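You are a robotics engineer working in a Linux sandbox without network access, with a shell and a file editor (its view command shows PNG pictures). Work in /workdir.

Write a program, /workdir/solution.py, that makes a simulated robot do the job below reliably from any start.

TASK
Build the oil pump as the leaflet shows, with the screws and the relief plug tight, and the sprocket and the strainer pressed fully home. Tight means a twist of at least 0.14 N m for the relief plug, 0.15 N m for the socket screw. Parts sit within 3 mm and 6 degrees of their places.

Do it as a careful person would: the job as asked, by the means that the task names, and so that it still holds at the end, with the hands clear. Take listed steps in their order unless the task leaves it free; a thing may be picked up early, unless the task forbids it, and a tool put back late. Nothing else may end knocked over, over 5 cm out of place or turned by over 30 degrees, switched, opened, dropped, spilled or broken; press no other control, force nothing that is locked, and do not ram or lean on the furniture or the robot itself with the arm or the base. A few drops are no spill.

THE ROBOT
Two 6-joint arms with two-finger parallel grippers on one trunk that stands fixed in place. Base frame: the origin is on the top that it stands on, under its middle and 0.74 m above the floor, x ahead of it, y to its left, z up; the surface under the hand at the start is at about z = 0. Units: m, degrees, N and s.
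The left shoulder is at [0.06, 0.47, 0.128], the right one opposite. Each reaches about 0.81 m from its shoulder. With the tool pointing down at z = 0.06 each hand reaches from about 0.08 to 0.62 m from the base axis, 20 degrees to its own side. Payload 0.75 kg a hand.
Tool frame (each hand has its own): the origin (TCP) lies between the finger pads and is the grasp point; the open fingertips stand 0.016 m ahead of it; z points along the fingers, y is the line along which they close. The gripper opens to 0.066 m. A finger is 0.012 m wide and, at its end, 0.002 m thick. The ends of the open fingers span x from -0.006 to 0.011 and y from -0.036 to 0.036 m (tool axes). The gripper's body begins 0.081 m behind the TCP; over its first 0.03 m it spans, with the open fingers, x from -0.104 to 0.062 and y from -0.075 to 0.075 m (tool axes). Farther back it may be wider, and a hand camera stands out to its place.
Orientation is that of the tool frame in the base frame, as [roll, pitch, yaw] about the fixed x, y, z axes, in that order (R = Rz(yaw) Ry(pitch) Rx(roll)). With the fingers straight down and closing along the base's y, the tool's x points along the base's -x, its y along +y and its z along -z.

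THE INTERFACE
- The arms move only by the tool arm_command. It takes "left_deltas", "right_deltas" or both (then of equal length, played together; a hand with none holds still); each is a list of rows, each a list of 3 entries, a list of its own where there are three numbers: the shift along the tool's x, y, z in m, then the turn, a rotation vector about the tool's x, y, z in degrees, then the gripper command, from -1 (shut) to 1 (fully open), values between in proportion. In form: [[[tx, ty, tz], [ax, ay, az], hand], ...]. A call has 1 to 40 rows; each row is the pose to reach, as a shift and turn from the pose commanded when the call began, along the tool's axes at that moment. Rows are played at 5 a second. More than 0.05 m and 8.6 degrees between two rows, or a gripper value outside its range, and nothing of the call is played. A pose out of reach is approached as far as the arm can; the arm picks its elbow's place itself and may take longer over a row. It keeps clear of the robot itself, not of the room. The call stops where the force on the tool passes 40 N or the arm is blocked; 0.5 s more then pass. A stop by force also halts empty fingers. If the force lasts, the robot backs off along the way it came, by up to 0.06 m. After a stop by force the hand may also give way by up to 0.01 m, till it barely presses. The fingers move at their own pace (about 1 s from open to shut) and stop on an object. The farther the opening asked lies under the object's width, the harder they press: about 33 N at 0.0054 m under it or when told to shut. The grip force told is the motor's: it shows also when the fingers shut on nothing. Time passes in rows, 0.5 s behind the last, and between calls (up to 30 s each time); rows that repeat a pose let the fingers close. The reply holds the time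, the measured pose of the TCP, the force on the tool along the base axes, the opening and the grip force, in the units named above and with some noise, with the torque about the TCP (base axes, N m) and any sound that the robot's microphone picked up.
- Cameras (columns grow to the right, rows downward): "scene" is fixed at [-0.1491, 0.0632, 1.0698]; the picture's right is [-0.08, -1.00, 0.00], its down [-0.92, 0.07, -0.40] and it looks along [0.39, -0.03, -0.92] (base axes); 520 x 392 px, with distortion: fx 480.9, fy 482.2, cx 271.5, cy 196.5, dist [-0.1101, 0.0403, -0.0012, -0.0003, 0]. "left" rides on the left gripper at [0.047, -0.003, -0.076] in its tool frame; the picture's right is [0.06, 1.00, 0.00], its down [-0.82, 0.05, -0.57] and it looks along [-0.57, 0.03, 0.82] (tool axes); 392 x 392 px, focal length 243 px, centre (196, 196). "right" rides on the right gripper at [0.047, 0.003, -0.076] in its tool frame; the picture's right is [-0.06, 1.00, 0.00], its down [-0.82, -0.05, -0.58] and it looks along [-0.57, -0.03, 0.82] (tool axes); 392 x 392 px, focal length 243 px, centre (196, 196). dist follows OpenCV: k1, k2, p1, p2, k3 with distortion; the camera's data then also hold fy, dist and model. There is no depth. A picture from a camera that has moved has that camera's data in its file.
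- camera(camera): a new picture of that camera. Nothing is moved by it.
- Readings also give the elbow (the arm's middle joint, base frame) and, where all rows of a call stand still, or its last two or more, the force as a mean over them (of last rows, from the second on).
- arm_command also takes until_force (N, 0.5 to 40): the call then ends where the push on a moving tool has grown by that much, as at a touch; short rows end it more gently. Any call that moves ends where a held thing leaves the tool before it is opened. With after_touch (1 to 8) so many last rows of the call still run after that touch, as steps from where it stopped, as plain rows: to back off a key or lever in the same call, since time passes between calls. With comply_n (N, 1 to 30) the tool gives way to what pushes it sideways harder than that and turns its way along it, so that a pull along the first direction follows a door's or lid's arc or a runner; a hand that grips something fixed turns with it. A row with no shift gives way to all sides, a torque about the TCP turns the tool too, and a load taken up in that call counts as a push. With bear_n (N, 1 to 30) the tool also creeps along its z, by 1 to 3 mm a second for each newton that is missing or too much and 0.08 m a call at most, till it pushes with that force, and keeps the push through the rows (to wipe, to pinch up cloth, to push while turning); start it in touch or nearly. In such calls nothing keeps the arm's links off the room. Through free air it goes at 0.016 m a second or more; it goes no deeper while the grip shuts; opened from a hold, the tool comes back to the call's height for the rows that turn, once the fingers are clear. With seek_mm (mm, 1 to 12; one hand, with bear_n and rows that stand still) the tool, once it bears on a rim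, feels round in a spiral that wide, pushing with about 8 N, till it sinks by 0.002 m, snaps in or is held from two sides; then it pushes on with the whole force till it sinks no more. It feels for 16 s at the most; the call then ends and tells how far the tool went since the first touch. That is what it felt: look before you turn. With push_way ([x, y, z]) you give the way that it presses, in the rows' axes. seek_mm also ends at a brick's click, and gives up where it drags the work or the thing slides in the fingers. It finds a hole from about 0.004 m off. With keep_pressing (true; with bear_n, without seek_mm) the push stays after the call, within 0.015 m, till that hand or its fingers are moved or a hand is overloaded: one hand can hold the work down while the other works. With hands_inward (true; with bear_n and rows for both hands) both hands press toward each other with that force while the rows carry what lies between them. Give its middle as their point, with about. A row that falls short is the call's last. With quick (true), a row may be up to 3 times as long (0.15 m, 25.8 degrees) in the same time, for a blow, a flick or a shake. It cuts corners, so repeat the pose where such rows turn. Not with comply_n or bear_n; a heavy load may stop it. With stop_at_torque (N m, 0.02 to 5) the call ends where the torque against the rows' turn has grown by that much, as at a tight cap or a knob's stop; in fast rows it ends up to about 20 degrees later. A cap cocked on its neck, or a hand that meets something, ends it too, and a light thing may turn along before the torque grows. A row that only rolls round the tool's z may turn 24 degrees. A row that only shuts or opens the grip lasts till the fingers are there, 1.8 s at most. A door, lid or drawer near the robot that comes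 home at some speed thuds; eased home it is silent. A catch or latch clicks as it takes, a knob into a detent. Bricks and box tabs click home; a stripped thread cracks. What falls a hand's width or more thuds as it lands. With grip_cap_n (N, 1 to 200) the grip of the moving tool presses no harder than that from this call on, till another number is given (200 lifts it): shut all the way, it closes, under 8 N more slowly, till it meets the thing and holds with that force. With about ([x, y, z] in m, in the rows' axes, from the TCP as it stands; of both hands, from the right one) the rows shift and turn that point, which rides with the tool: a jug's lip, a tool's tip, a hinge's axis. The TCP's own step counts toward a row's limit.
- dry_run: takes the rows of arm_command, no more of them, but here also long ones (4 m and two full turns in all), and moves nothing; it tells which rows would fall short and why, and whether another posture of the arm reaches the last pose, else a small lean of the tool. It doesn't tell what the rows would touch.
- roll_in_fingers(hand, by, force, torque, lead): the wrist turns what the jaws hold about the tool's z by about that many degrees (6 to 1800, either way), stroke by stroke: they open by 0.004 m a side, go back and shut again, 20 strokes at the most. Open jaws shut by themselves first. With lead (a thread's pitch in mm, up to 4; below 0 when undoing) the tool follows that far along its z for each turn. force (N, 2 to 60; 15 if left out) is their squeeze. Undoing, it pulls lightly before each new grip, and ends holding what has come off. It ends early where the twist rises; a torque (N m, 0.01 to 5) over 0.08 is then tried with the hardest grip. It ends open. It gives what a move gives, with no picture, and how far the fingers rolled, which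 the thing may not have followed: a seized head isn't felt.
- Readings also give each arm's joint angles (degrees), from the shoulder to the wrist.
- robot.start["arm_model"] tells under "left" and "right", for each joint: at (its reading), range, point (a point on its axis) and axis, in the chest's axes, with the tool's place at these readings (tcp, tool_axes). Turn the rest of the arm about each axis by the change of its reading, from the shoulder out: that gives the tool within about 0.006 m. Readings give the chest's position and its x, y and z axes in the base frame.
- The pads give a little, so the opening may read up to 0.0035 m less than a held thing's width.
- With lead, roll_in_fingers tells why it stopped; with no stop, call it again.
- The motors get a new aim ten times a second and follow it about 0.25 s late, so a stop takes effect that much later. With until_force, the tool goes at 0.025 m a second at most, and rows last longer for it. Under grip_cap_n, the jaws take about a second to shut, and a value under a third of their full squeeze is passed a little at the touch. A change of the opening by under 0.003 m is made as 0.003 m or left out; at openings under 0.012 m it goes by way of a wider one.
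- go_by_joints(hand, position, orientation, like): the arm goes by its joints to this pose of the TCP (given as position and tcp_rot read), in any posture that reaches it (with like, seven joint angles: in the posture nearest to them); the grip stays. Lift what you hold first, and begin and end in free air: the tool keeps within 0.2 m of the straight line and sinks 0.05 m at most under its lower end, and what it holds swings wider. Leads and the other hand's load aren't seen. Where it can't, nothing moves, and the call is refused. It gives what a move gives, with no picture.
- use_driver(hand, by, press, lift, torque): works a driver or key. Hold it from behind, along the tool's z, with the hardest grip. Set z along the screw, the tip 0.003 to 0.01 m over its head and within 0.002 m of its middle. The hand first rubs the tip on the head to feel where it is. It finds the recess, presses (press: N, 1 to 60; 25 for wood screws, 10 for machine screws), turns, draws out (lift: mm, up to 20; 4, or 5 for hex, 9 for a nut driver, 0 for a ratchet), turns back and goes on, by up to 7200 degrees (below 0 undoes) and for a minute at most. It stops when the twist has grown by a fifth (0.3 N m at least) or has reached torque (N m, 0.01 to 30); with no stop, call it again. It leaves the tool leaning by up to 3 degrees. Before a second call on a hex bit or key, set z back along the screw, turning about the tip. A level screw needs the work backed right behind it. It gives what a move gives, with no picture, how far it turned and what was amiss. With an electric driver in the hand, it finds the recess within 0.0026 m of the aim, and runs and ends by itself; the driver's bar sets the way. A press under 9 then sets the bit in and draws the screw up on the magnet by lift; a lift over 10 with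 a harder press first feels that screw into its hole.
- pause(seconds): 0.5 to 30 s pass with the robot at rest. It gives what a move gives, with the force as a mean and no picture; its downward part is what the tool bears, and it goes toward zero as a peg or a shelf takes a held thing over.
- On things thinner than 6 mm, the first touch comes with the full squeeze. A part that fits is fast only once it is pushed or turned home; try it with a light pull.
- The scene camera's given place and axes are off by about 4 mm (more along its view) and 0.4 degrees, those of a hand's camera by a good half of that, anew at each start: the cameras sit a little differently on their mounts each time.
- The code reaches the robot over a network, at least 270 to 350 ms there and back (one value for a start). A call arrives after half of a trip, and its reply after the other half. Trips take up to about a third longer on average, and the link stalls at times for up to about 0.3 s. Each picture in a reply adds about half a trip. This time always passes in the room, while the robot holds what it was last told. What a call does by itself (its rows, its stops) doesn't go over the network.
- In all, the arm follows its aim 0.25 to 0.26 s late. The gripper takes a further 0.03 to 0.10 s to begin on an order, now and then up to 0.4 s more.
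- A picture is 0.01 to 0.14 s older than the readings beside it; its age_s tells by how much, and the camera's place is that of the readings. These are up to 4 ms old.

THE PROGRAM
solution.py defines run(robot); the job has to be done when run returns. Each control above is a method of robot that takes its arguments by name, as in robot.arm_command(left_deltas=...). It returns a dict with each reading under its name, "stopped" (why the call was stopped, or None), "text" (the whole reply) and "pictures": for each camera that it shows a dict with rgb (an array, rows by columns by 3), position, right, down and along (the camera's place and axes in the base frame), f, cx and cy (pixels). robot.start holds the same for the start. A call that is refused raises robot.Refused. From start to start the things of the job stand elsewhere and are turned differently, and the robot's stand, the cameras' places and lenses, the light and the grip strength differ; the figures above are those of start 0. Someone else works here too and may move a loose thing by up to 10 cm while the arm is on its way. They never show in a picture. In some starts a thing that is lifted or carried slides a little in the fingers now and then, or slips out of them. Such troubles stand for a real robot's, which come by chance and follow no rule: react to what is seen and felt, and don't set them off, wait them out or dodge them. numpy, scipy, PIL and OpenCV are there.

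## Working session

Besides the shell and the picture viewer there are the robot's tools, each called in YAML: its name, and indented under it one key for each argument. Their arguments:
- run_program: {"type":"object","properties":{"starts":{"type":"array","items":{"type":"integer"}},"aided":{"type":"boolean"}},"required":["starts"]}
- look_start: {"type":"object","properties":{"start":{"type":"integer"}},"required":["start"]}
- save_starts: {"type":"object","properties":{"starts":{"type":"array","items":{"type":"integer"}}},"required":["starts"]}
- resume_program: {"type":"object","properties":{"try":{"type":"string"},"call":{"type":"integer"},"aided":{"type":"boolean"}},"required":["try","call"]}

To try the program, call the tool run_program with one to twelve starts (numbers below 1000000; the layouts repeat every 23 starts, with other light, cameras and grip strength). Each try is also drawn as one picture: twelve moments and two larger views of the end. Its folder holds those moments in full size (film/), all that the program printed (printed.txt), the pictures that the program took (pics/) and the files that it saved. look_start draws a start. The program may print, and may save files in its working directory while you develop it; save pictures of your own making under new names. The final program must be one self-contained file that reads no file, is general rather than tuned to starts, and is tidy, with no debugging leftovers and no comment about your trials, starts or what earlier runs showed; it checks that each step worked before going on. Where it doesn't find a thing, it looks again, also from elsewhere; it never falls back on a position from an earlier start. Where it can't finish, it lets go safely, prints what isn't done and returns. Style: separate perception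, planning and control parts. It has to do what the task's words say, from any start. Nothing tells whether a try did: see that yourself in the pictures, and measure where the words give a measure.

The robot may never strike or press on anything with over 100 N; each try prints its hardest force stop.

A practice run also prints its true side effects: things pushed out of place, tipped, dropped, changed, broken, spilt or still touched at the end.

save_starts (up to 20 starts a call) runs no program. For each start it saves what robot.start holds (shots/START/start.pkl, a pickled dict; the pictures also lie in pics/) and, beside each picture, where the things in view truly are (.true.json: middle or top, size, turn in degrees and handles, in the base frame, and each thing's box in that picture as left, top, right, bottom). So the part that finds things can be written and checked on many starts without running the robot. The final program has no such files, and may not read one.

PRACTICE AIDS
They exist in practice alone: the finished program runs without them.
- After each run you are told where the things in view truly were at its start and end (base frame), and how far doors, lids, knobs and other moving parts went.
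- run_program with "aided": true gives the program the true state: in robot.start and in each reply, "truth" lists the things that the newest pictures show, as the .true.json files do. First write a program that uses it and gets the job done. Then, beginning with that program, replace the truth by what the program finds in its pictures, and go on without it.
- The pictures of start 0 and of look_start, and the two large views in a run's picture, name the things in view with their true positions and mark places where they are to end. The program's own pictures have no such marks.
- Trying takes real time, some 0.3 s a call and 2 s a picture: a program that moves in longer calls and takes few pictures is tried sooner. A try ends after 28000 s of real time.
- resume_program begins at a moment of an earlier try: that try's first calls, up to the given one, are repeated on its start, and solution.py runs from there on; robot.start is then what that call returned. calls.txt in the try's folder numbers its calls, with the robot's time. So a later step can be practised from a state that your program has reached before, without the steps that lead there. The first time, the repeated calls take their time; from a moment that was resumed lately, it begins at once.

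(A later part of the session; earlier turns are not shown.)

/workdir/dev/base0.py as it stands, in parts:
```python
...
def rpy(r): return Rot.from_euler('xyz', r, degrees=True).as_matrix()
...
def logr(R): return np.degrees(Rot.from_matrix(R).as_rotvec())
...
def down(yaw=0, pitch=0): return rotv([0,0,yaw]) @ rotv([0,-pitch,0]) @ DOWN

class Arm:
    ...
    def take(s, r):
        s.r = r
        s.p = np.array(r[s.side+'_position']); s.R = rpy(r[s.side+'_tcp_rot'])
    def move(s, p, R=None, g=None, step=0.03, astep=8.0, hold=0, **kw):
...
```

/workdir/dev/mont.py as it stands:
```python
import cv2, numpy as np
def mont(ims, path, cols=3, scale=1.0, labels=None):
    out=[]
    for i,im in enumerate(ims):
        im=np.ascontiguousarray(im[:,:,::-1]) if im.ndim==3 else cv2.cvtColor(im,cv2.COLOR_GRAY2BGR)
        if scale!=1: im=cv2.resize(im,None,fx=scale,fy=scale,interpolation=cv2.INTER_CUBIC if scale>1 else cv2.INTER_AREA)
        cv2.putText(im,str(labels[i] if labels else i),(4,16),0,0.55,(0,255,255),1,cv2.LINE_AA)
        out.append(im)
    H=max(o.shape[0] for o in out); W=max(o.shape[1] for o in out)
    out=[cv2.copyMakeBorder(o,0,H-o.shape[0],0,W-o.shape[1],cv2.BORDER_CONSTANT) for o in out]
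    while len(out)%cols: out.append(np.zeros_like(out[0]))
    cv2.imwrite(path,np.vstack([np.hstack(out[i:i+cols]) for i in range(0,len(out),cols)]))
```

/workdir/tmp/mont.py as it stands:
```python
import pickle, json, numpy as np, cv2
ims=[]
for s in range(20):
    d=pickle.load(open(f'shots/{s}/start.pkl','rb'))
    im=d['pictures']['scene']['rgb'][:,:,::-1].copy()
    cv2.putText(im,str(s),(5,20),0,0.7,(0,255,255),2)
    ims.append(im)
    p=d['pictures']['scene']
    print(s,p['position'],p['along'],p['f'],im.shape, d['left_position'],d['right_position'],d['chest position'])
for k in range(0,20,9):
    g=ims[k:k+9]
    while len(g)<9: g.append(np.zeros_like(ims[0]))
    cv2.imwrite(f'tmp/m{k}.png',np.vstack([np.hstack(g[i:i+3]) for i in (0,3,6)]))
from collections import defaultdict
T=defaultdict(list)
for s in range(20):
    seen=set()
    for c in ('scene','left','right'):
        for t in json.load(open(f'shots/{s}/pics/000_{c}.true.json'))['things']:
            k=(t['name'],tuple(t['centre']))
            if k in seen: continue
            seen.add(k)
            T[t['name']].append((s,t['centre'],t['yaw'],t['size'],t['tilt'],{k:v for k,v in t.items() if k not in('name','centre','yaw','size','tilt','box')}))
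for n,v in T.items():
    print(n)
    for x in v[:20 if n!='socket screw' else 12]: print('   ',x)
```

View /workdir/tmp/a.png

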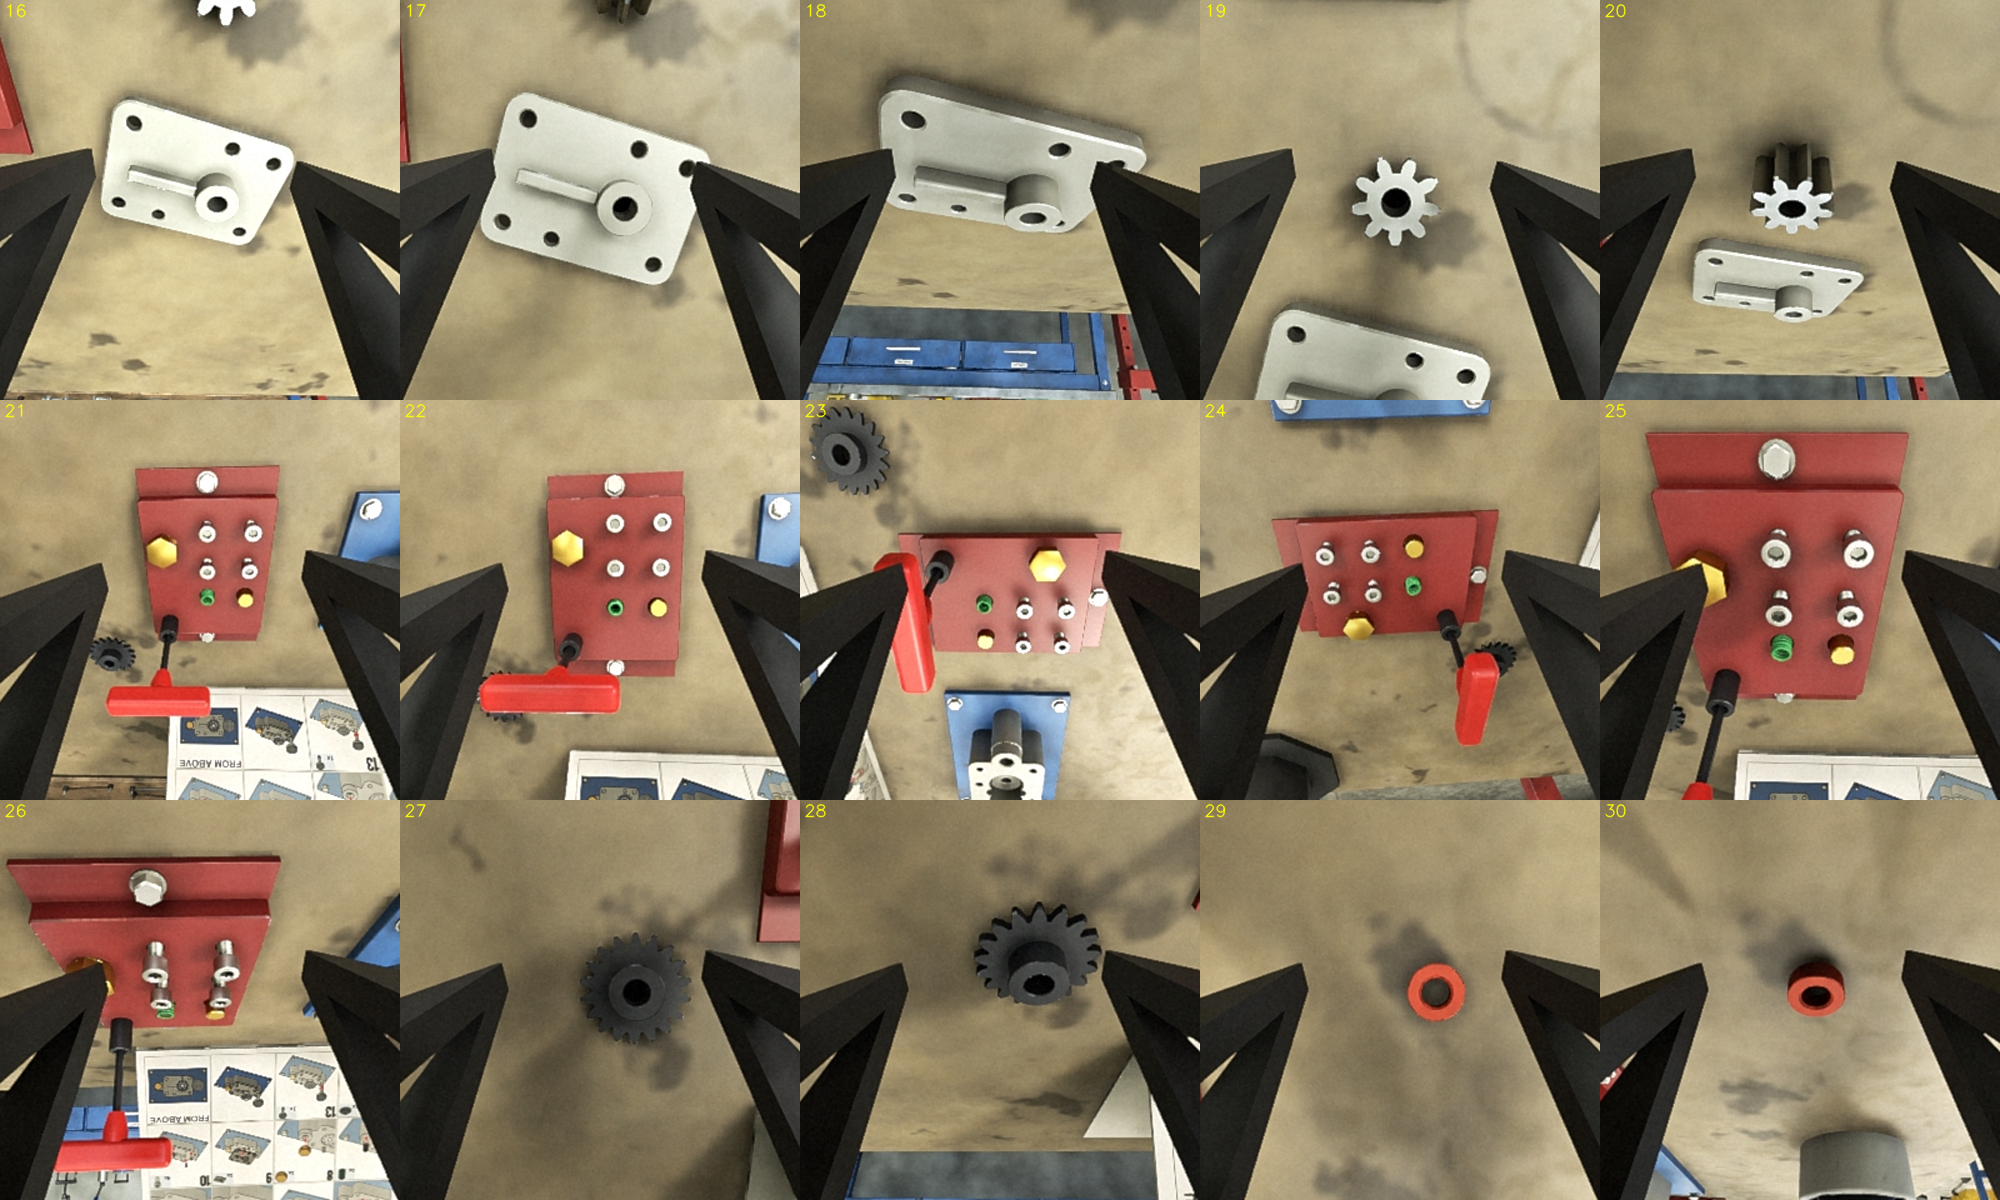

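View /workdir/runs/004_start10/film.png

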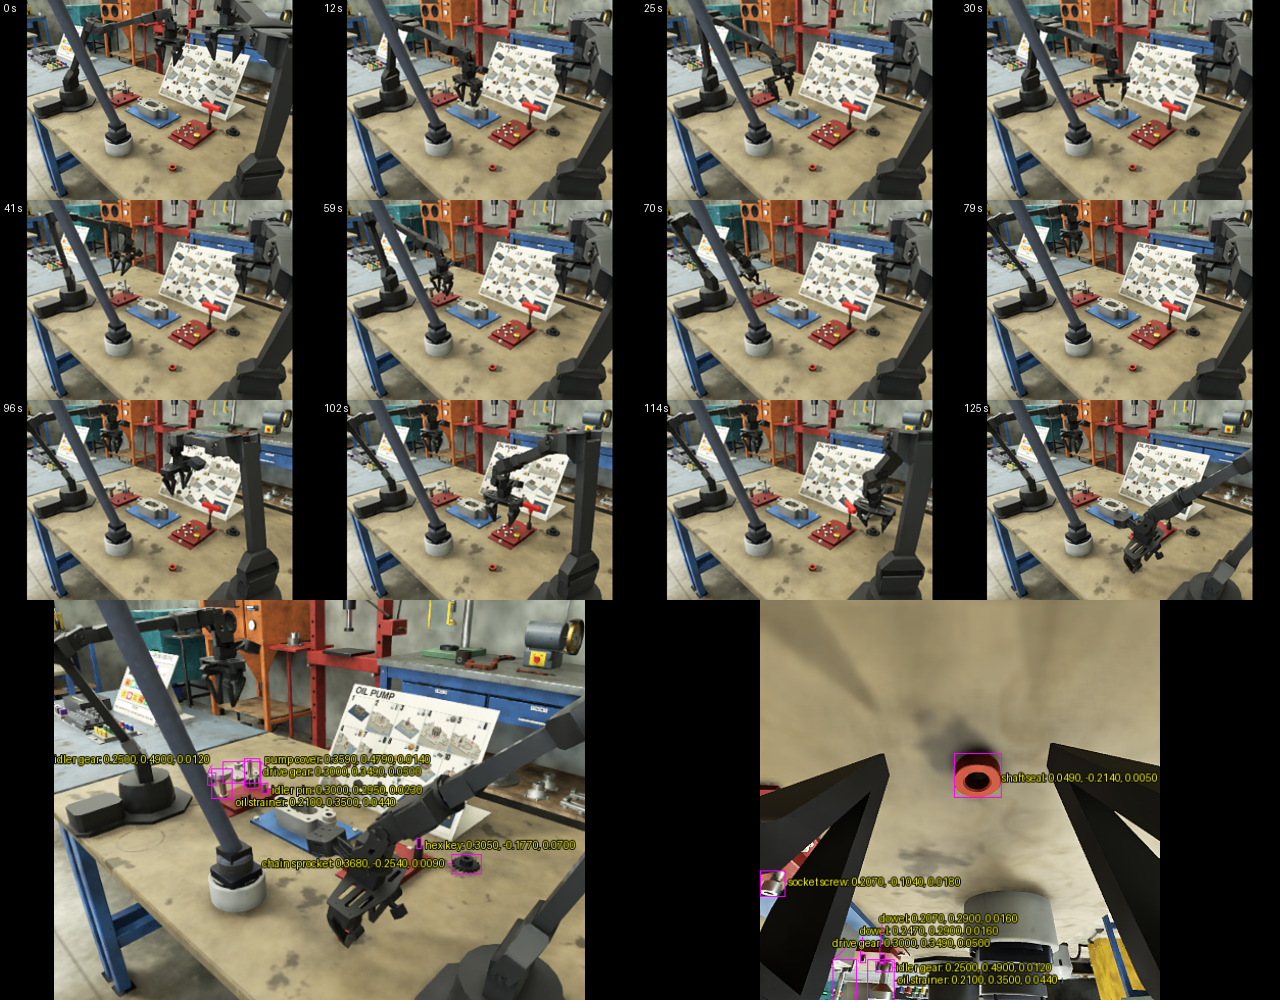

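```bash
cd /workdir; cat > dev/ba0.py <<'E'
import pickle, numpy as np
from scipy.optimize import least_squares
from scipy.spatial.transform import Rotation as Rot
log=pickle.load(open('runs/004_start10/log.pkl','rb'))
obs={
1:((0,0),dict(pNR=(148,148),pNL=(535,172),pFR=(153,374),bNR=(166,168),bNL=(516,191),bFR=(170,358),sNR=(254,225),dN=(377,228),sNL=(434,236),sFR=(251,337),dF=(305,344),sFL=(420,347),fR=(309,280),fL=(365,283),rtNL=(43,105))),
2:((627,0),dict(pNR=(732,119),pNL=(1244,146),bNR=(756,145),bNL=(1219,170),sNR=(869,216),dN=(1042,219),sNL=(1120,230),sFR=(868,371),dF=(941,379),fR=(945,291),fL=(1019,294))),
3:((1254,0),dict(pNR=(1309,84),bNR=(1345,123),sNR=(1491,252),dN=(1678,255),sFR=(1500,378),dF=(1570,384),fR=(1575,290),fL=(1650,293))),
5:((0,627),dict(sNL=(233,753),dN=(236,847),sFL=(432,761),sNR=(251,984),sFR=(386,986),dF=(402,931),fL=(324,825),fR=(321,898),rel=(316,1055),pNR=(198,1020),pFR=(422,1020),bNR=(213,1011),bFR=(408,1012),rtNL=(185,1074),rtFL=(427,1074),piston=(334,1118),rbN=(204,1123),rbF=(403,1123))),
7:((627,627),dict(sNL=(854,814),dN=(861,887),sFL=(1068,819),sNR=(884,977),sFR=(1008,978),dF=(1026,943),fR=(949,897),stra=(975,680),rel=(944,1027),rtNL=(828,1003),rtFL=(1045,1004))),
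9:((1254,627),dict(pNR=(1334,748),bNR=(1372,788),sNR=(1511,918),dN=(1660,924),sFR=(1520,975),dF=(1574,980),sFL=(1691,986),rel=(1440,967))),
10:((0,0),dict(pNL=(158,140),bNL=(138,162),ltNR=(242,111),ltNL=(420,120),ltFR=(254,333),lbN=(330,133),lbF=(317,336),lkNR=(243,152),lkNL=(416,159),dw1=(281,192),dw2=(281,248),pin=(285,324),shaft=(364,382),strT=(385,242),pFL=(187,316))),
11:((627,0),dict(pNL=(752,141),bNL=(726,157),ltNR=(847,108),ltFR=(849,400),lbN=(942,129),lbF=(931,391),lkNR=(844,142),lkFR=(846,377),dw1=(885,182),dw2=(884,255),pin=(887,354),shaft=(1003,398),strT=(1016,176))),
12:((1254,0),dict(ltNL=(1387,152),ltFL=(1721,164),ltFR=(1680,324),lkNL=(1421,159),lkFL=(1690,169),lkFR=(1657,333),dw2=(1542,311),pin=(1632,320),shaft=(1675,289),pNL=(1461,383),pFL=(1640,384),bNL=(1475,399),bFL=(1625,399),stra=(1549,463),rel=(1547,572),rtNL=(1473,552),rtFL=(1619,552))),
13:((0,627),dict(pFL=(174,680),pNL=(475,697),bFL=(193,650),bNL=(457,663),ltFR=(156,797),ltNR=(479,816),lkFR=(187,805),lkNR=(448,819),dw1=(402,869),dw2=(329,865),pin=(226,879),shaft=(209,1032),strT=(395,1026))),
14:((627,627),dict(pNL=(738,760),bNL=(718,793),ltNR=(855,727),ltNL=(1129,748),lbN=(989,768),lkNR=(860,788),lkNL=(1108,808),lkFR=(888,929),dw1=(915,846),dw2=(918,890),pin=(924,951),shaft=(1004,1041))),
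15:((1254,627),dict(pNL=(1412,694),bNL=(1370,735),pFL=(1462,1003),bFL=(1432,994),lkNR=(1582,707),lkFR=(1566,1027),lbN=(1770,667),lbF=(1666,1031),dw1=(1657,794),dw2=(1638,902),pin=(1634,1027))),
}
O={v:{k:(np.array(p)-o+0.5)/1.6 for k,p in d.items()} for v,(o,d) in obs.items()}
ob2={21:((0,400),dict(rtNR=(136,469),rtNL=(279,465),rkNR=(138,499),rkNL=(277,497),rbN=(207,483),rbF=(207,638),plug=(162,552),s1=(207,534),s2=(253,533),s3=(207,572),s4=(249,571),piston=(245,601),spring=(207,599),pNR=(355,492),bNR=(371,509))),
22:((400,400),dict(rtNR=(548,476),rtNL=(683,471),rkNR=(546,500),rkNL=(685,496),rkFL=(677,660),rtFL=(675,675),rbN=(614,485),rbF=(615,667),plug=(567,548),s1=(615,523),s2=(662,522),s3=(615,568),s4=(661,567),piston=(658,608),spring=(615,608),pNR=(759,494),bNR=(780,508))),
23:((800,400),dict(rtNR=(1121,533),rtFR=(899,534),rkNR=(1097,537),rkNL=(1082,652),rtNL=(1102,645),rkFL=(936,651),rbN=(1098,597),plug=(1047,566),s1=(1066,611),s2=(1061,647),s3=(1024,611),s4=(1024,647),piston=(985,641),spring=(984,606),pFR=(945,693),pNR=(1070,694),bFR=(954,704),bNR=(1060,705))),
25:((1600,400),dict(rtNR=(1647,434),rtNL=(1908,434),rkNR=(1652,490),rkNL=(1903,491),rkFL=(1862,694),rbN=(1777,461),s1=(1776,552),s2=(1858,552),s3=(1778,615),s4=(1851,617),piston=(1842,655),spring=(1781,650))),
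26:((0,800),dict(rtNR=(7,863),rtNL=(280,858),rkNR=(30,920),rkNL=(270,918),rbN=(149,892),s1=(155,974),s2=(227,974),s3=(162,1001),s4=(221,1001),piston=(215,1015)))}
for v,(o,d) in ob2.items(): O[v]={k:(np.array(p)-o+0.5)/1.25+[40,20] for k,p in d.items()}
known=dict(pin=(300,295,41),shaft=(300,349.6,96),strT=(210,350,84),dw1=(207,290,28),dw2=(247,290,28),piston=(275,-104,26),s1=(207,-140,32),s2=(207,-104,32),s3=(241,-140,32),s4=(241,-104,32),plug=(225,-178,29),spring=(275,-140,25))
names=sorted({k for d in O.values() for k in d}); V=sorted(O)
cam={}
for v in V:
    p=log[v][2]['pictures'][log[v][1]]
    cam[v]=(np.array([p['right'],p['down'],p['along']]).T,np.array(p['position'])*1000)
X0=[]
for n in names:
    ps=[]
    for v in V:
        if n in O[v]:
            R,t=cam[v]; d=R@np.r_[(O[v][n]-196)/242.7,1]; ps.append(t+d*(20-t[2])/d[2])
    X0.append(np.mean(ps,0))
def res(x):
    X=dict(zip(names,x[:3*len(names)].reshape(-1,3))); C=x[3*len(names):].reshape(-1,6); r=[]
    for v,c in zip(V,C):
        R=Rot.from_rotvec(c[:3]).as_matrix()@cam[v][0]; t=cam[v][1]+c[3:]
        for n,u in O[v].items():
            q=R.T@(X[n]-t); r+=list(q[:2]/q[2]*242.7+196-u)
        r+=list(c[3:]/100)
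    for n,p in known.items(): r+=list((X[n]-p)*2)
    return np.array(r)
s=least_squares(res,np.r_[np.ravel(X0),np.zeros(6*len(V))],loss='soft_l1',x_scale='jac')
print(np.sqrt(np.mean(s.fun**2)))
for n,X in zip(names,s.x[:3*len(names)].reshape(-1,3)): print(n,X.round(1),end='; ')
print()
P={}
for v,c in zip(V,s.x[3*len(names):].reshape(-1,6)):
    print(v,np.degrees(c[:3]).round(1),c[3:].round(1))
    P[v]=(Rot.from_rotvec(c[:3]).as_matrix()@cam[v][0],cam[v][1]+c[3:])
pickle.dump(P,open('tmp/ba0.pkl','wb'))
E
python3 dev/ba0.py
```

```text
0.46021246639997904
bFL [312.8 198.3  14.3]; bFR [314.7  -8.   12.9]; bNL [197.  197.8  15.5]; bNR [196.7  -8.8  11.7]; dF [287.2  78.6  51.3]; dN [223.7 111.9  50.8]; dw1 [207.2 290.   28. ]; dw2 [246.8 290.   27.6]; fL [255.5 111.8  26.1]; fR [255.8  78.9  26.5]; lbF [333.3 319.6  12.1]; lbN [174.  319.5  12.1]; lkFL [ 403.3  316.1 -215.4]; lkFR [324.8 265.6  15.9]; lkNL [185.5 373.1  15.9]; lkNR [186.  265.2  17. ]; ltFL [ 401.4  342.2 -132.7]; ltFR [345.  264.8   3.1]; ltNL [164.9 373.5   4.7]; ltNR [165.4 264.7   6.2]; pFL [324.6 209.8   8.2]; pFR [327.  -20.4   8.7]; pNL [185.1 210.5   9. ]; pNR [185.3 -21.9   4.7]; pin [300.  294.8  41. ]; piston [ 275.2 -104.1   26.1]; plug [ 224.9 -178.    29. ]; rbF [ 335.4 -140.    10.8]; rbN [ 175.5 -140.2    8.8]; rel [255.3  14.6  62.5]; rkFL [325.8 -83.6  14.6]; rkNL [185.4 -85.3  15.5]; rkNR [ 186.3 -195.8   14.5]; rtFL [345.1 -82.7   4.4]; rtFR [ 260.1 -257.6  224.7]; rtNL [165.4 -84.3   1.6]; rtNR [ 165.8 -196.6    3.2]; s1 [ 207. -140.   32.]; s2 [ 207. -104.   32.]; s3 [ 241.2 -140.    32. ]; s4 [ 241.  -103.7   32.1]; sFL [285.3 141.5  51.3]; sFR [285.1  49.1  51.6]; sNL [225.5 141.4  50.5]; sNR [225.8  49.3  51.2]; shaft [300.1 349.6  96.1]; spring [ 274.9 -140.    24.8]; strT [209.9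 350.1  84.1]; stra [254.7 177.9  56.6]; 
1 [-0.7 -2.1  0. ] [-5.6 -6.   3.4]
2 [-0.6 -1.9 -0.3] [-4.6 -5.5  1.4]
3 [-1.6 -1.9 -0.9] [-6.6 -5.7  2.1]
5 [-1.1 -2.3 -1.1] [-3.7 -4.2  3.2]
7 [-0.9 -2.6 -1. ] [-2.4 -2.3  2.4]
9 [-2.7 -0.8 -2.5] [-8.6 -3.7  1.9]
10 [-1.4 -0.6 -0.4] [ 1.7 -3.4  4.5]
11 [-0.4 -0.9 -0.6] [ 0.9 -0.6  0. ]
12 [ 0.3 -1.5 -0.7] [-0.3 -2.7  3. ]
13 [-1.4 -2.2 -1.2] [-4.2 -2.4  4.9]
14 [-2.3  0.7 -1.5] [-5.7 -8.   5.9]
15 [-1.5 -0.5 -1. ] [-0.7 -3.3  3.9]
21 [-2.1 -2.5  2.1] [5.6 1.2 2.3]
22 [-2.6 -3.4  2.2] [-4.3 -0.7 -1.5]
23 [-3.2 -3.4  1.9] [3.9 2.7 7.4]
25 [-2.1 -2.8  3.4] [ 0.7 -1.2  0.1]
26 [-1.  -3.6  3.4] [-0.8  2.2  1.8]
```

```bash
cd /workdir; cat > dev/kin.py <<'E'
JOINTS = [0, 1, 3, 4, 5, 6]
class Kin:
    """Serial chain from the arm model; mm and degrees."""
    def __init__(s, model, chest):
        s.at = np.array(model['at'])[JOINTS]
        s.pt = np.array(model['point'])[JOINTS]*1000 + chest
        ax = np.array(model['axis'])[JOINTS]; s.ax = ax/np.linalg.norm(ax,axis=1)[:,None]
        s.p0 = np.array(model['tcp'])*1000 + chest
        u,_,vt = np.linalg.svd(np.array(model['tool_axes']).T); s.R0 = u@vt
    def fk(s, q, jac=False):
        R = np.eye(3); t = np.zeros(3); A=[]; P=[]
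        for j in range(6):
            A.append(R@s.ax[j]); P.append(R@s.pt[j]+t)
            Rj = cv2.Rodrigues(s.ax[j]*np.radians(q[j]-s.at[j]))[0]
            t = R@(s.pt[j]-Rj@s.pt[j])+t; R = R@Rj
        p = R@s.p0+t; R = R@s.R0
        if not jac: return p,R
        A=np.array(A); P=np.array(P)
        return p,R,np.vstack([np.cross(A,p-P).T*np.pi/180, A.T])
    def ik(s, p, R, q):
        q = np.array(q,float)
        for _ in range(30):
            pp,RR,J = s.fk(q,True)
            e = np.r_[p-pp, logr(R@RR.T)]
            if np.abs(e).max()<1e-3: break
            dq = np.linalg.solve(J.T@J+1e-6*np.eye(6), J.T@e)
            q += dq*min(1,20/np.abs(dq).max())
        return q
E
cat > tmp/t.py <<'E'
exec(open('dev/base0.py').read()); exec(open('dev/kin.py').read())
np.set_printoptions(precision=2,suppress=True,linewidth=160)
log=pickle.load(open('runs/004_start10/log.pkl','rb'))
st=pickle.load(open('shots/10/start.pkl','rb'))
for n,s,c in log[::3]:
    K=Kin(st['arm_model'][s],[0,0,128])
    q=np.array(c[s+'_joint angles'])[JOINTS]
    p,R=K.fk(q)
    P=np.array(c[s+'_position'])*1000; RR=rpy(c[s+'_tcp_rot'])
    pic=c['pictures'][s]; Rc=np.array([pic['right'],pic['down'],pic['along']]).T
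    print(s,q,P-p,logr(RR@R.T),K.ik(P,RR,q)-q, RR.T@(pic['position']*1000-P), logr(RR.T@Rc))
E
python3 tmp/t.py
cat > dev/exp3.py <<'E'
def run(robot):
    np.set_printoptions(precision=2,suppress=True,linewidth=160)
    out=[]
    for side,pos in (('left',[0.255,0.1,0.11]),('right',[0.255,0.05,0.11])):
        A = Arm(robot,side)
        K = Kin(robot.start['arm_model'][side],[0,0,128])
        if side=='left':
            B=Arm(robot,'right'); B.move([0.25,-0.35,0.25], down())
        else: A=B
        r=robot.go_by_joints(hand=side,position=[0.22,pos[1],0.22],orientation=[180,0,180]); A.take(r); A.cp=np.array([0.22,pos[1],0.22]); A.cR=down()
        print(r['text'])
        print(robot.dry_run(**{side+'_deltas':[[[0,0,0.01],[0,0,0],1.0]]})['text'])
        A.move(pos,down(),hold=3)
        q0=K.ik(A.cp*1000,A.cR,np.array(A.r[side+'_joint angles'])[JOINTS])
        for j in range(6):
            st=[0.15,0.2,0.2,0.3,0.3,0.3][j]
            seq=list(range(1,11))+list(range(9,-11,-1))+list(range(-9,1))
            if side=='right': seq=seq[1::2]
            for k in seq:
                q=q0.copy(); q[j]+=st*k
                p,R=K.fk(q); r=A.move(p/1000,R)
                out.append((side,j,q,np.array(r[side+'_joint angles'])[JOINTS],K.ik(A.p*1000,A.R,q),r[side+'_ft_force'],r['clock']))
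        A.move([0.22,0.35 if side=='left' else -0.3,0.25],down())
    pickle.dump(out,open('log.pkl','wb'))
E
cat dev/base0.py dev/kin.py dev/exp3.py > solution.py
```

```text
Traceback (most recent call last):
  File "/workdir/tmp/t.py", line 7, in <module>
    q=np.array(c[s+'_joint angles'])[JOINTS]
               ~^^^^^^^^^^^^^^^^^^^
KeyError: 'left_joint angles'
```

run_program:
  starts: [10]

```text
start 10: the program crashed; ended at 254 s after 246 calls; force stops 0; side effects: none; picture: runs/005_start10/film.png
truly, at the start (base frame, m): idler pin middle [0.3, 0.295, 0.023], turned -90.0 degrees; drive gear middle [0.3, 0.349, 0.05], turned -90.0 degrees; idler gear middle [0.25, 0.49, 0.012], turned -119.0 degrees; relief piston middle [0.275, -0.104, 0.015], turned -90.0 degrees; relief spring middle [0.275, -0.14, 0.015], turned -90.0 degrees; pump cover middle [0.359, 0.479, 0.014], turned -105.0 degrees; shaft seal middle [0.049, -0.214, 0.005], turned -100.0 degrees; relief plug middle [0.225, -0.178, 0.019], turned -90.0 degrees; chain sprocket middle [0.368, -0.254, 0.009], turned -99.0 degrees; oil strainer middle [0.21, 0.35, 0.044], turned -90.0 degrees; socket screw middle [0.207, -0.14, 0.018], turned -90.0 degrees; socket screw middle [0.207, -0.104, 0.018], turned -90.0 degrees; socket screw middle [0.241, -0.14, 0.018], turned -90.0 degrees; socket screw middle [0.241, -0.104, 0.018], turned -90.0 degrees; hex key middle [0.307, -0.178, 0.07], turned -90.0 degrees; leaflet middle [0.526, 0.022, 0.133], turned -91.0 degrees
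truly, at the end (base frame, m): idler pin middle [0.3, 0.295, 0.023], turned -90.0 degrees; drive gear middle [0.3, 0.349, 0.05], turned -90.0 degrees; idler gear middle [0.25, 0.49, 0.012], turned -119.0 degrees; relief piston middle [0.275, -0.104, 0.015], turned -90.0 degrees; relief spring middle [0.275, -0.14, 0.015], turned -90.0 degrees; pump cover middle [0.359, 0.479, 0.014], turned -105.0 degrees; shaft seal middle [0.049, -0.214, 0.005], turned -100.0 degrees; relief plug middle [0.225, -0.178, 0.019], turned -90.0 degrees; chain sprocket middle [0.368, -0.254, 0.009], turned -99.0 degrees; oil strainer middle [0.21, 0.35, 0.044], turned -90.0 degrees; socket screw middle [0.207, -0.14, 0.018], turned -90.0 degrees; socket screw middle [0.207, -0.104, 0.018], turned -90.0 degrees; socket screw middle [0.241, -0.14, 0.018], turned -90.0 degrees; socket screw middle [0.241, -0.104, 0.018], turned -90.0 degrees; hex key middle [0.307, -0.178, 0.07], turned -90.0 degrees
clock: 3.3
left_position: [0.2214, 0.0989, 0.2088]
left_tcp_rot: [178.3, -0.7, -179.9]
left_ft_force: [3.9, -8.7, 4.3]
left_torque: [0.21, 0.06, -0.02]
left_opening: 0.0659
left_finger_force: 0.1
left_joint angles: [66.5, 10.1, 0.0, 80.8, 0.0, 91.0, 66.5]
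left_elbow: [0.104, 0.3679, 0.413]
right_position: [0.2505, -0.3503, 0.2486]
right_tcp_rot: [179.9, -0.4, 179.8]
right_ft_force: [3.8, 2.5, 2.8]
right_torque: [-0.15, 0.14, -0.01]
right_opening: 0.0659
right_finger_force: 0.0
right_joint angles: [31.9, -25.0, 0.0, 110.6, 0.3, 94.7, 32.0]
right_elbow: [-0.0021, -0.5088, 0.4249]
chest position: [-0.0002, 0.0001, 0.1279]
chest axes: [[1.0, 0.0, 0.0], [0.0, 1.0, 0.0], [0.0, 0.0, 1.0]]
every row is in reach
Traceback (most recent call last):
  File "solution.py", line 69, in run
    r=robot.go_by_joints(hand=side,position=[0.22,pos[1],0.22],orientation=[180,0,180]); A.take(r); A.cp=np.array([0.22,pos[1],0.22]); A.cR=down()
Refused: it found no way there; nothing moved
```

```bash
cd /workdir; python3 -c "
import pickle
log=pickle.load(open('runs/004_start10/log.pkl','rb'))
print(log[0][2].keys(), log[0][2]['text'])"
cat > dev/exp3.py <<'E'
def run(robot):
    np.set_printoptions(precision=2,suppress=True,linewidth=160)
    out=[]; pics=[]
    L,Rr=Arm(robot,'left'),Arm(robot,'right')
    Rr.move([0.25,-0.35,0.25], down())
    for A,pos,Rt in ((L,[0.255,0.1,0.11],down()),(Rr,[0.255,0.1,0.11],down(70,30))):
        side=A.side
        K = Kin(robot.start['arm_model'][side],[0,0,128])
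        A.move([0.22,pos[1],0.18],Rt)
        A.move(pos,Rt,hold=3)
        q0=K.ik(A.cp*1000,A.cR,np.array(A.r[side+'_joint angles'])[JOINTS])
        for j in range(6):
            st=[0.15,0.2,0.2,0.3,0.3,0.3][j]
            seq=list(range(1,11))+list(range(9,-11,-1))+list(range(-9,1))
            if side=='right': seq=seq[1::2]
            for k in seq:
                q=q0.copy(); q[j]+=st*k
                p,R=K.fk(q); r=A.move(p/1000,R)
                out.append((side,j,q,np.array(r[side+'_joint angles'])[JOINTS],K.ik(A.p*1000,A.R,q),r[side+'_ft_force'],r['clock'],r[side+'_torque']))
        A.move([0.22,pos[1],0.18],Rt)
        A.move([0.22,0.35 if side=='left' else -0.3,0.25],down())
    pickle.dump(out,open('log.pkl','wb'))
    L.move([0.2,0.25,0.2],down(-90,55))
    for yaw in (0,45,90,180):
        if yaw==180: Rr.move([0.2,-0.05,0.16],down(135))
        r=Rr.move([0.2,-0.05,0.16],down(yaw),hold=3)
        pics.append((r,robot.camera(camera='left')))
    r=Rr.move([0.2,-0.05,0.16],down(90),g=-1,hold=5); pics.append((r,robot.camera(camera='left')))
    r=Rr.move([0.2,-0.05,0.16],down(0),g=-1,hold=5); pics.append((r,robot.camera(camera='left')))
    L.move([0.2,0.09,0.15],down(-90,55))
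    for yaw,g in ((0,1),(90,1),(90,-0.4),(0,-1)):
        r=Rr.move([0.2,-0.05,0.16],down(yaw),g=g,hold=6); pics.append((r,robot.camera(camera='left')))
    pickle.dump(pics,open('pics.pkl','wb'))
E
cat dev/base0.py dev/kin.py dev/exp3.py > solution.py
```

```text
dict_keys(['stopped', 'text', 'taken', 'truth', 'pictures']) taken
```

run_program:
  starts: [10]
  aided: true

```text
start 10: the program ran to its end; ended at 434 s after 392 calls; force stops 0; side effects: none; picture: runs/006_start10/film.png
truly, at the start (base frame, m): idler pin middle [0.3, 0.295, 0.023], turned -90.0 degrees; drive gear middle [0.3, 0.349, 0.05], turned -90.0 degrees; idler gear middle [0.25, 0.49, 0.012], turned -119.0 degrees; relief piston middle [0.275, -0.104, 0.015], turned -90.0 degrees; relief spring middle [0.275, -0.14, 0.015], turned -90.0 degrees; pump cover middle [0.359, 0.479, 0.014], turned -105.0 degrees; shaft seal middle [0.049, -0.214, 0.005], turned -100.0 degrees; relief plug middle [0.225, -0.178, 0.019], turned -90.0 degrees; chain sprocket middle [0.368, -0.254, 0.009], turned -99.0 degrees; oil strainer middle [0.21, 0.35, 0.044], turned -90.0 degrees; socket screw middle [0.207, -0.14, 0.018], turned -90.0 degrees; socket screw middle [0.207, -0.104, 0.018], turned -90.0 degrees; socket screw middle [0.241, -0.14, 0.018], turned -90.0 degrees; socket screw middle [0.241, -0.104, 0.018], turned -90.0 degrees; hex key middle [0.307, -0.178, 0.07], turned -90.0 degrees; leaflet middle [0.526, 0.022, 0.133], turned -91.0 degrees
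truly, at the end (base frame, m): idler pin middle [0.3, 0.295, 0.023], turned -90.0 degrees; drive gear middle [0.3, 0.349, 0.05], turned -90.0 degrees; idler gear middle [0.25, 0.49, 0.012], turned -119.0 degrees; relief piston middle [0.275, -0.104, 0.015], turned -90.0 degrees; relief spring middle [0.275, -0.14, 0.015], turned -90.0 degrees; pump cover middle [0.359, 0.479, 0.014], turned -105.0 degrees; shaft seal middle [0.049, -0.214, 0.005], turned -100.0 degrees; relief plug middle [0.225, -0.178, 0.019], turned -90.0 degrees; chain sprocket middle [0.368, -0.254, 0.009], turned -99.0 degrees; oil strainer middle [0.21, 0.35, 0.044], turned -90.0 degrees; socket screw middle [0.207, -0.14, 0.018], turned -90.0 degrees; socket screw middle [0.207, -0.104, 0.018], turned -90.0 degrees; socket screw middle [0.241, -0.14, 0.018], turned -90.0 degrees; socket screw middle [0.241, -0.104, 0.018], turned -90.0 degrees; hex key middle [0.307, -0.178, 0.07], turned -90.0 degrees; leaflet middle [0.526, 0.022, 0.133], turned -91.0 degrees
```

```bash
cd /workdir; cat > tmp/t.py <<'E'
import pickle, numpy as np, sys
sys.path.insert(0,'dev'); from mont import *
out=pickle.load(open('runs/006_start10/log.pkl','rb'))
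try:
    import matplotlib; matplotlib.use('Agg'); import matplotlib.pyplot as plt
except Exception as e: print(e); plt=None
np.set_printoptions(precision=2,suppress=True,linewidth=200)
for side in ('left','right'):
    for j in range(6):
        o=[x for x in out if x[0]==side and x[1]==j]
        c=np.array([x[2][j] for x in o]); m=np.array([x[4][j] for x in o])
        print(side,j,'q0',round(c[-1],1),'meas-q0',' '.join('%.2f'%v for v in (m-c[-1])[::(2 if side=='left' else 1)]))
    o=[x for x in out if x[0]==side]
    print('ik-read',np.mean([x[4]-x[3] for x in o],0),np.std([x[4]-x[3] for x in o],0))
P=pickle.load(open('runs/006_start10/pics.pkl','rb'))
mont([c['pictures']['left']['rgb'][::-1,::-1] for r,c in P],'tmp/a.png',5,1.0)
E
python3 tmp/t.py
```

```text
No module named 'matplotlib'
left 0 q0 62.2 meas-q0 0.17 0.37 0.74 0.84 1.29 1.34 1.37 1.10 0.71 0.27 0.26 -0.27 -0.53 -0.99 -1.31 -1.40 -1.41 -0.89 -0.68 -0.43
left 1 q0 14.6 meas-q0 -0.24 -0.04 0.31 0.75 1.20 1.39 1.38 1.34 1.33 0.76 0.69 0.24 -0.16 -0.52 -1.20 -1.21 -1.33 -1.34 -1.24 -0.90
left 2 q0 93.6 meas-q0 0.06 0.60 0.95 1.29 1.59 1.64 1.62 1.56 1.06 0.71 0.41 0.03 -0.27 -0.89 -1.27 -1.35 -1.41 -1.20 -0.67 -0.10
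left 3 q0 0.0 meas-q0 -0.04 0.57 1.32 1.93 2.02 2.64 2.12 1.37 1.18 0.66 -0.27 -0.65 -1.17 -1.88 -2.54 -2.63 -2.54 -1.78 -1.46 -0.84
left 4 q0 71.9 meas-q0 -0.21 0.32 1.04 1.64 2.64 2.78 2.30 1.98 1.42 0.87 -0.08 -0.57 -1.15 -2.17 -2.50 -2.89 -2.30 -1.88 -1.62 -0.76
left 5 q0 62.1 meas-q0 0.18 0.58 1.67 1.94 2.70 3.01 2.54 1.77 1.28 0.39 0.11 -0.58 -1.21 -1.93 -2.03 -2.72 -2.52 -1.82 -1.04 -0.42
ik-read [-0.    0.01 -0.02 -0.    0.    0.  ] [0.03 0.04 0.05 0.04 0.05 0.04]
right 0 q0 71.3 meas-q0 0.11 0.45 0.77 1.13 1.42 1.27 0.97 0.70 0.47 0.20 -0.11 -0.47 -0.68 -0.97 -1.28 -1.29 -1.00 -0.72 -0.35 -0.13
right 1 q0 32.2 meas-q0 0.27 0.58 0.97 1.34 1.81 1.85 1.81 1.78 1.87 1.68 1.45 0.99 0.27 0.22 -0.30 -0.31 -0.38 -0.36 -0.41 -0.03
right 2 q0 70.7 meas-q0 0.17 0.83 1.09 1.34 1.84 1.81 1.44 0.83 0.50 -0.06 -0.31 -0.88 -1.20 -1.70 -1.78 -1.58 -1.45 -1.20 -1.14 -0.32
right 3 q0 -0.9 meas-q0 -0.03 0.75 1.11 2.01 2.56 2.34 1.62 1.11 0.26 -0.40 -1.16 -1.60 -2.19 -3.01 -3.69 -3.35 -2.39 -1.71 -1.15 -0.59
right 4 q0 47.1 meas-q0 1.05 1.02 1.96 2.54 3.59 3.24 2.33 1.78 1.78 1.10 0.13 -0.73 -0.75 -1.66 -1.92 -2.18 -1.89 -1.43 -0.39 0.13
right 5 q0 1.7 meas-q0 0.48 0.89 1.76 2.12 2.53 2.43 2.08 1.85 0.57 0.15 -0.34 -1.03 -1.87 -2.24 -2.75 -2.75 -1.60 -1.35 -1.00 -0.31
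ik-read [-0.03  0.01 -0.01  0.01  0.01 -0.  ] [0.04 0.04 0.06 0.07 0.06 0.07]
```

View /workdir/tmp/a.png

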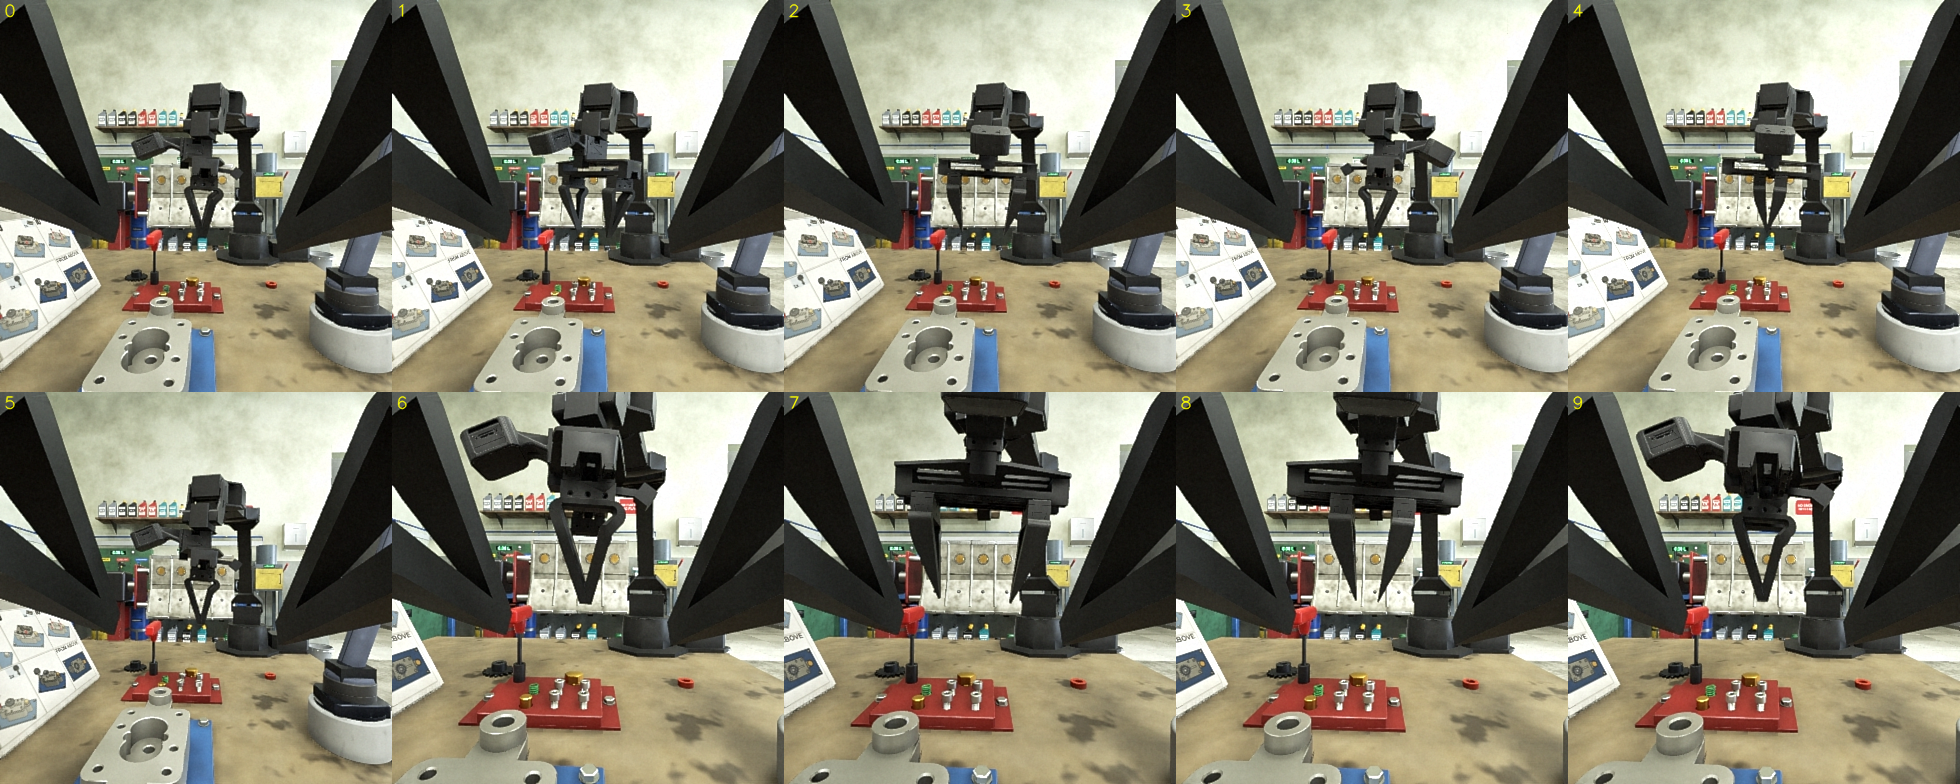

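```bash
cd /workdir; cat >> dev/mont.py <<'E'
def plot(series, w=460, h=300, title=''):
    """series: list of (x,y) ; returns rgb"""
    im=np.full((h,w,3),255,np.uint8)
    X=np.concatenate([np.ravel(s[0]) for s in series]); Y=np.concatenate([np.ravel(s[1]) for s in series])
    x0,x1,y0,y1=X.min(),X.max()+1e-9,Y.min(),Y.max()+1e-9
    f=lambda x,y:(int(45+(x-x0)/(x1-x0)*(w-55)),int(h-20-(y-y0)/(y1-y0)*(h-45)))
    for k in np.linspace(0,1,5):
        y=y0+k*(y1-y0); cv2.line(im,f(x0,y),f(x1,y),(225,225,225)); cv2.putText(im,'%.2f'%y,(0,f(x0,y)[1]),0,0.38,(0,0,0),1,cv2.LINE_AA)
        x=x0+k*(x1-x0); cv2.putText(im,'%.1f'%x,(f(x,y0)[0]-18,h-4),0,0.38,(0,0,0),1,cv2.LINE_AA)
    C=[(200,0,0),(0,0,220),(0,150,0),(200,120,0),(150,0,150),(0,150,150),(0,0,0)]
    for i,(x,y) in enumerate(series):
        P=[f(a,b) for a,b in zip(x,y)]
        for a,b in zip(P,P[1:]): cv2.line(im,a,b,C[i%7],1,cv2.LINE_AA)
        for a in P: cv2.circle(im,a,2,C[i%7],-1)
    cv2.putText(im,title,(60,14),0,0.45,(0,0,0),1,cv2.LINE_AA)
    return im
E
cat > tmp/t.py <<'E'
import pickle, numpy as np, sys
sys.path.insert(0,'dev'); from mont import *
out=pickle.load(open('runs/006_start10/log.pkl','rb'))
ims=[]
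for side in ('left',):
    for j in range(6):
        o=[x for x in out if x[0]==side and x[1]==j]
        c=np.array([x[2][j] for x in o]); m=np.array([x[4][j] for x in o]); t=np.arange(len(c))
        ims.append(plot([(t,c-c[-1]),(t,m-c[-1])],title=f'{side} {j}'))
o=[x for x in out if x[0]=='left']; t=np.arange(len(o))
E=np.array([x[4]-x[2] for x in o])
ims.append(plot([(t,E[:,j]) for j in range(3)],title='err 0-2'))
ims.append(plot([(t,E[:,j]) for j in range(3,6)],title='err 3-5'))
ims.append(plot([(t,[x[5][j] for x in o]) for j in range(3)],title='force'))
mont(ims,'tmp/a.png',3,1.0,['']*9)
print(np.diff([x[6] for x in o])[:20])
E
python3 tmp/t.py
```

```text
[1.  1.1 0.9 1.  1.  1.1 1.  1.  1.  1.  1.  1.  1.2 1.  1.  1.1 1.  1.1
 1.  1. ]
```

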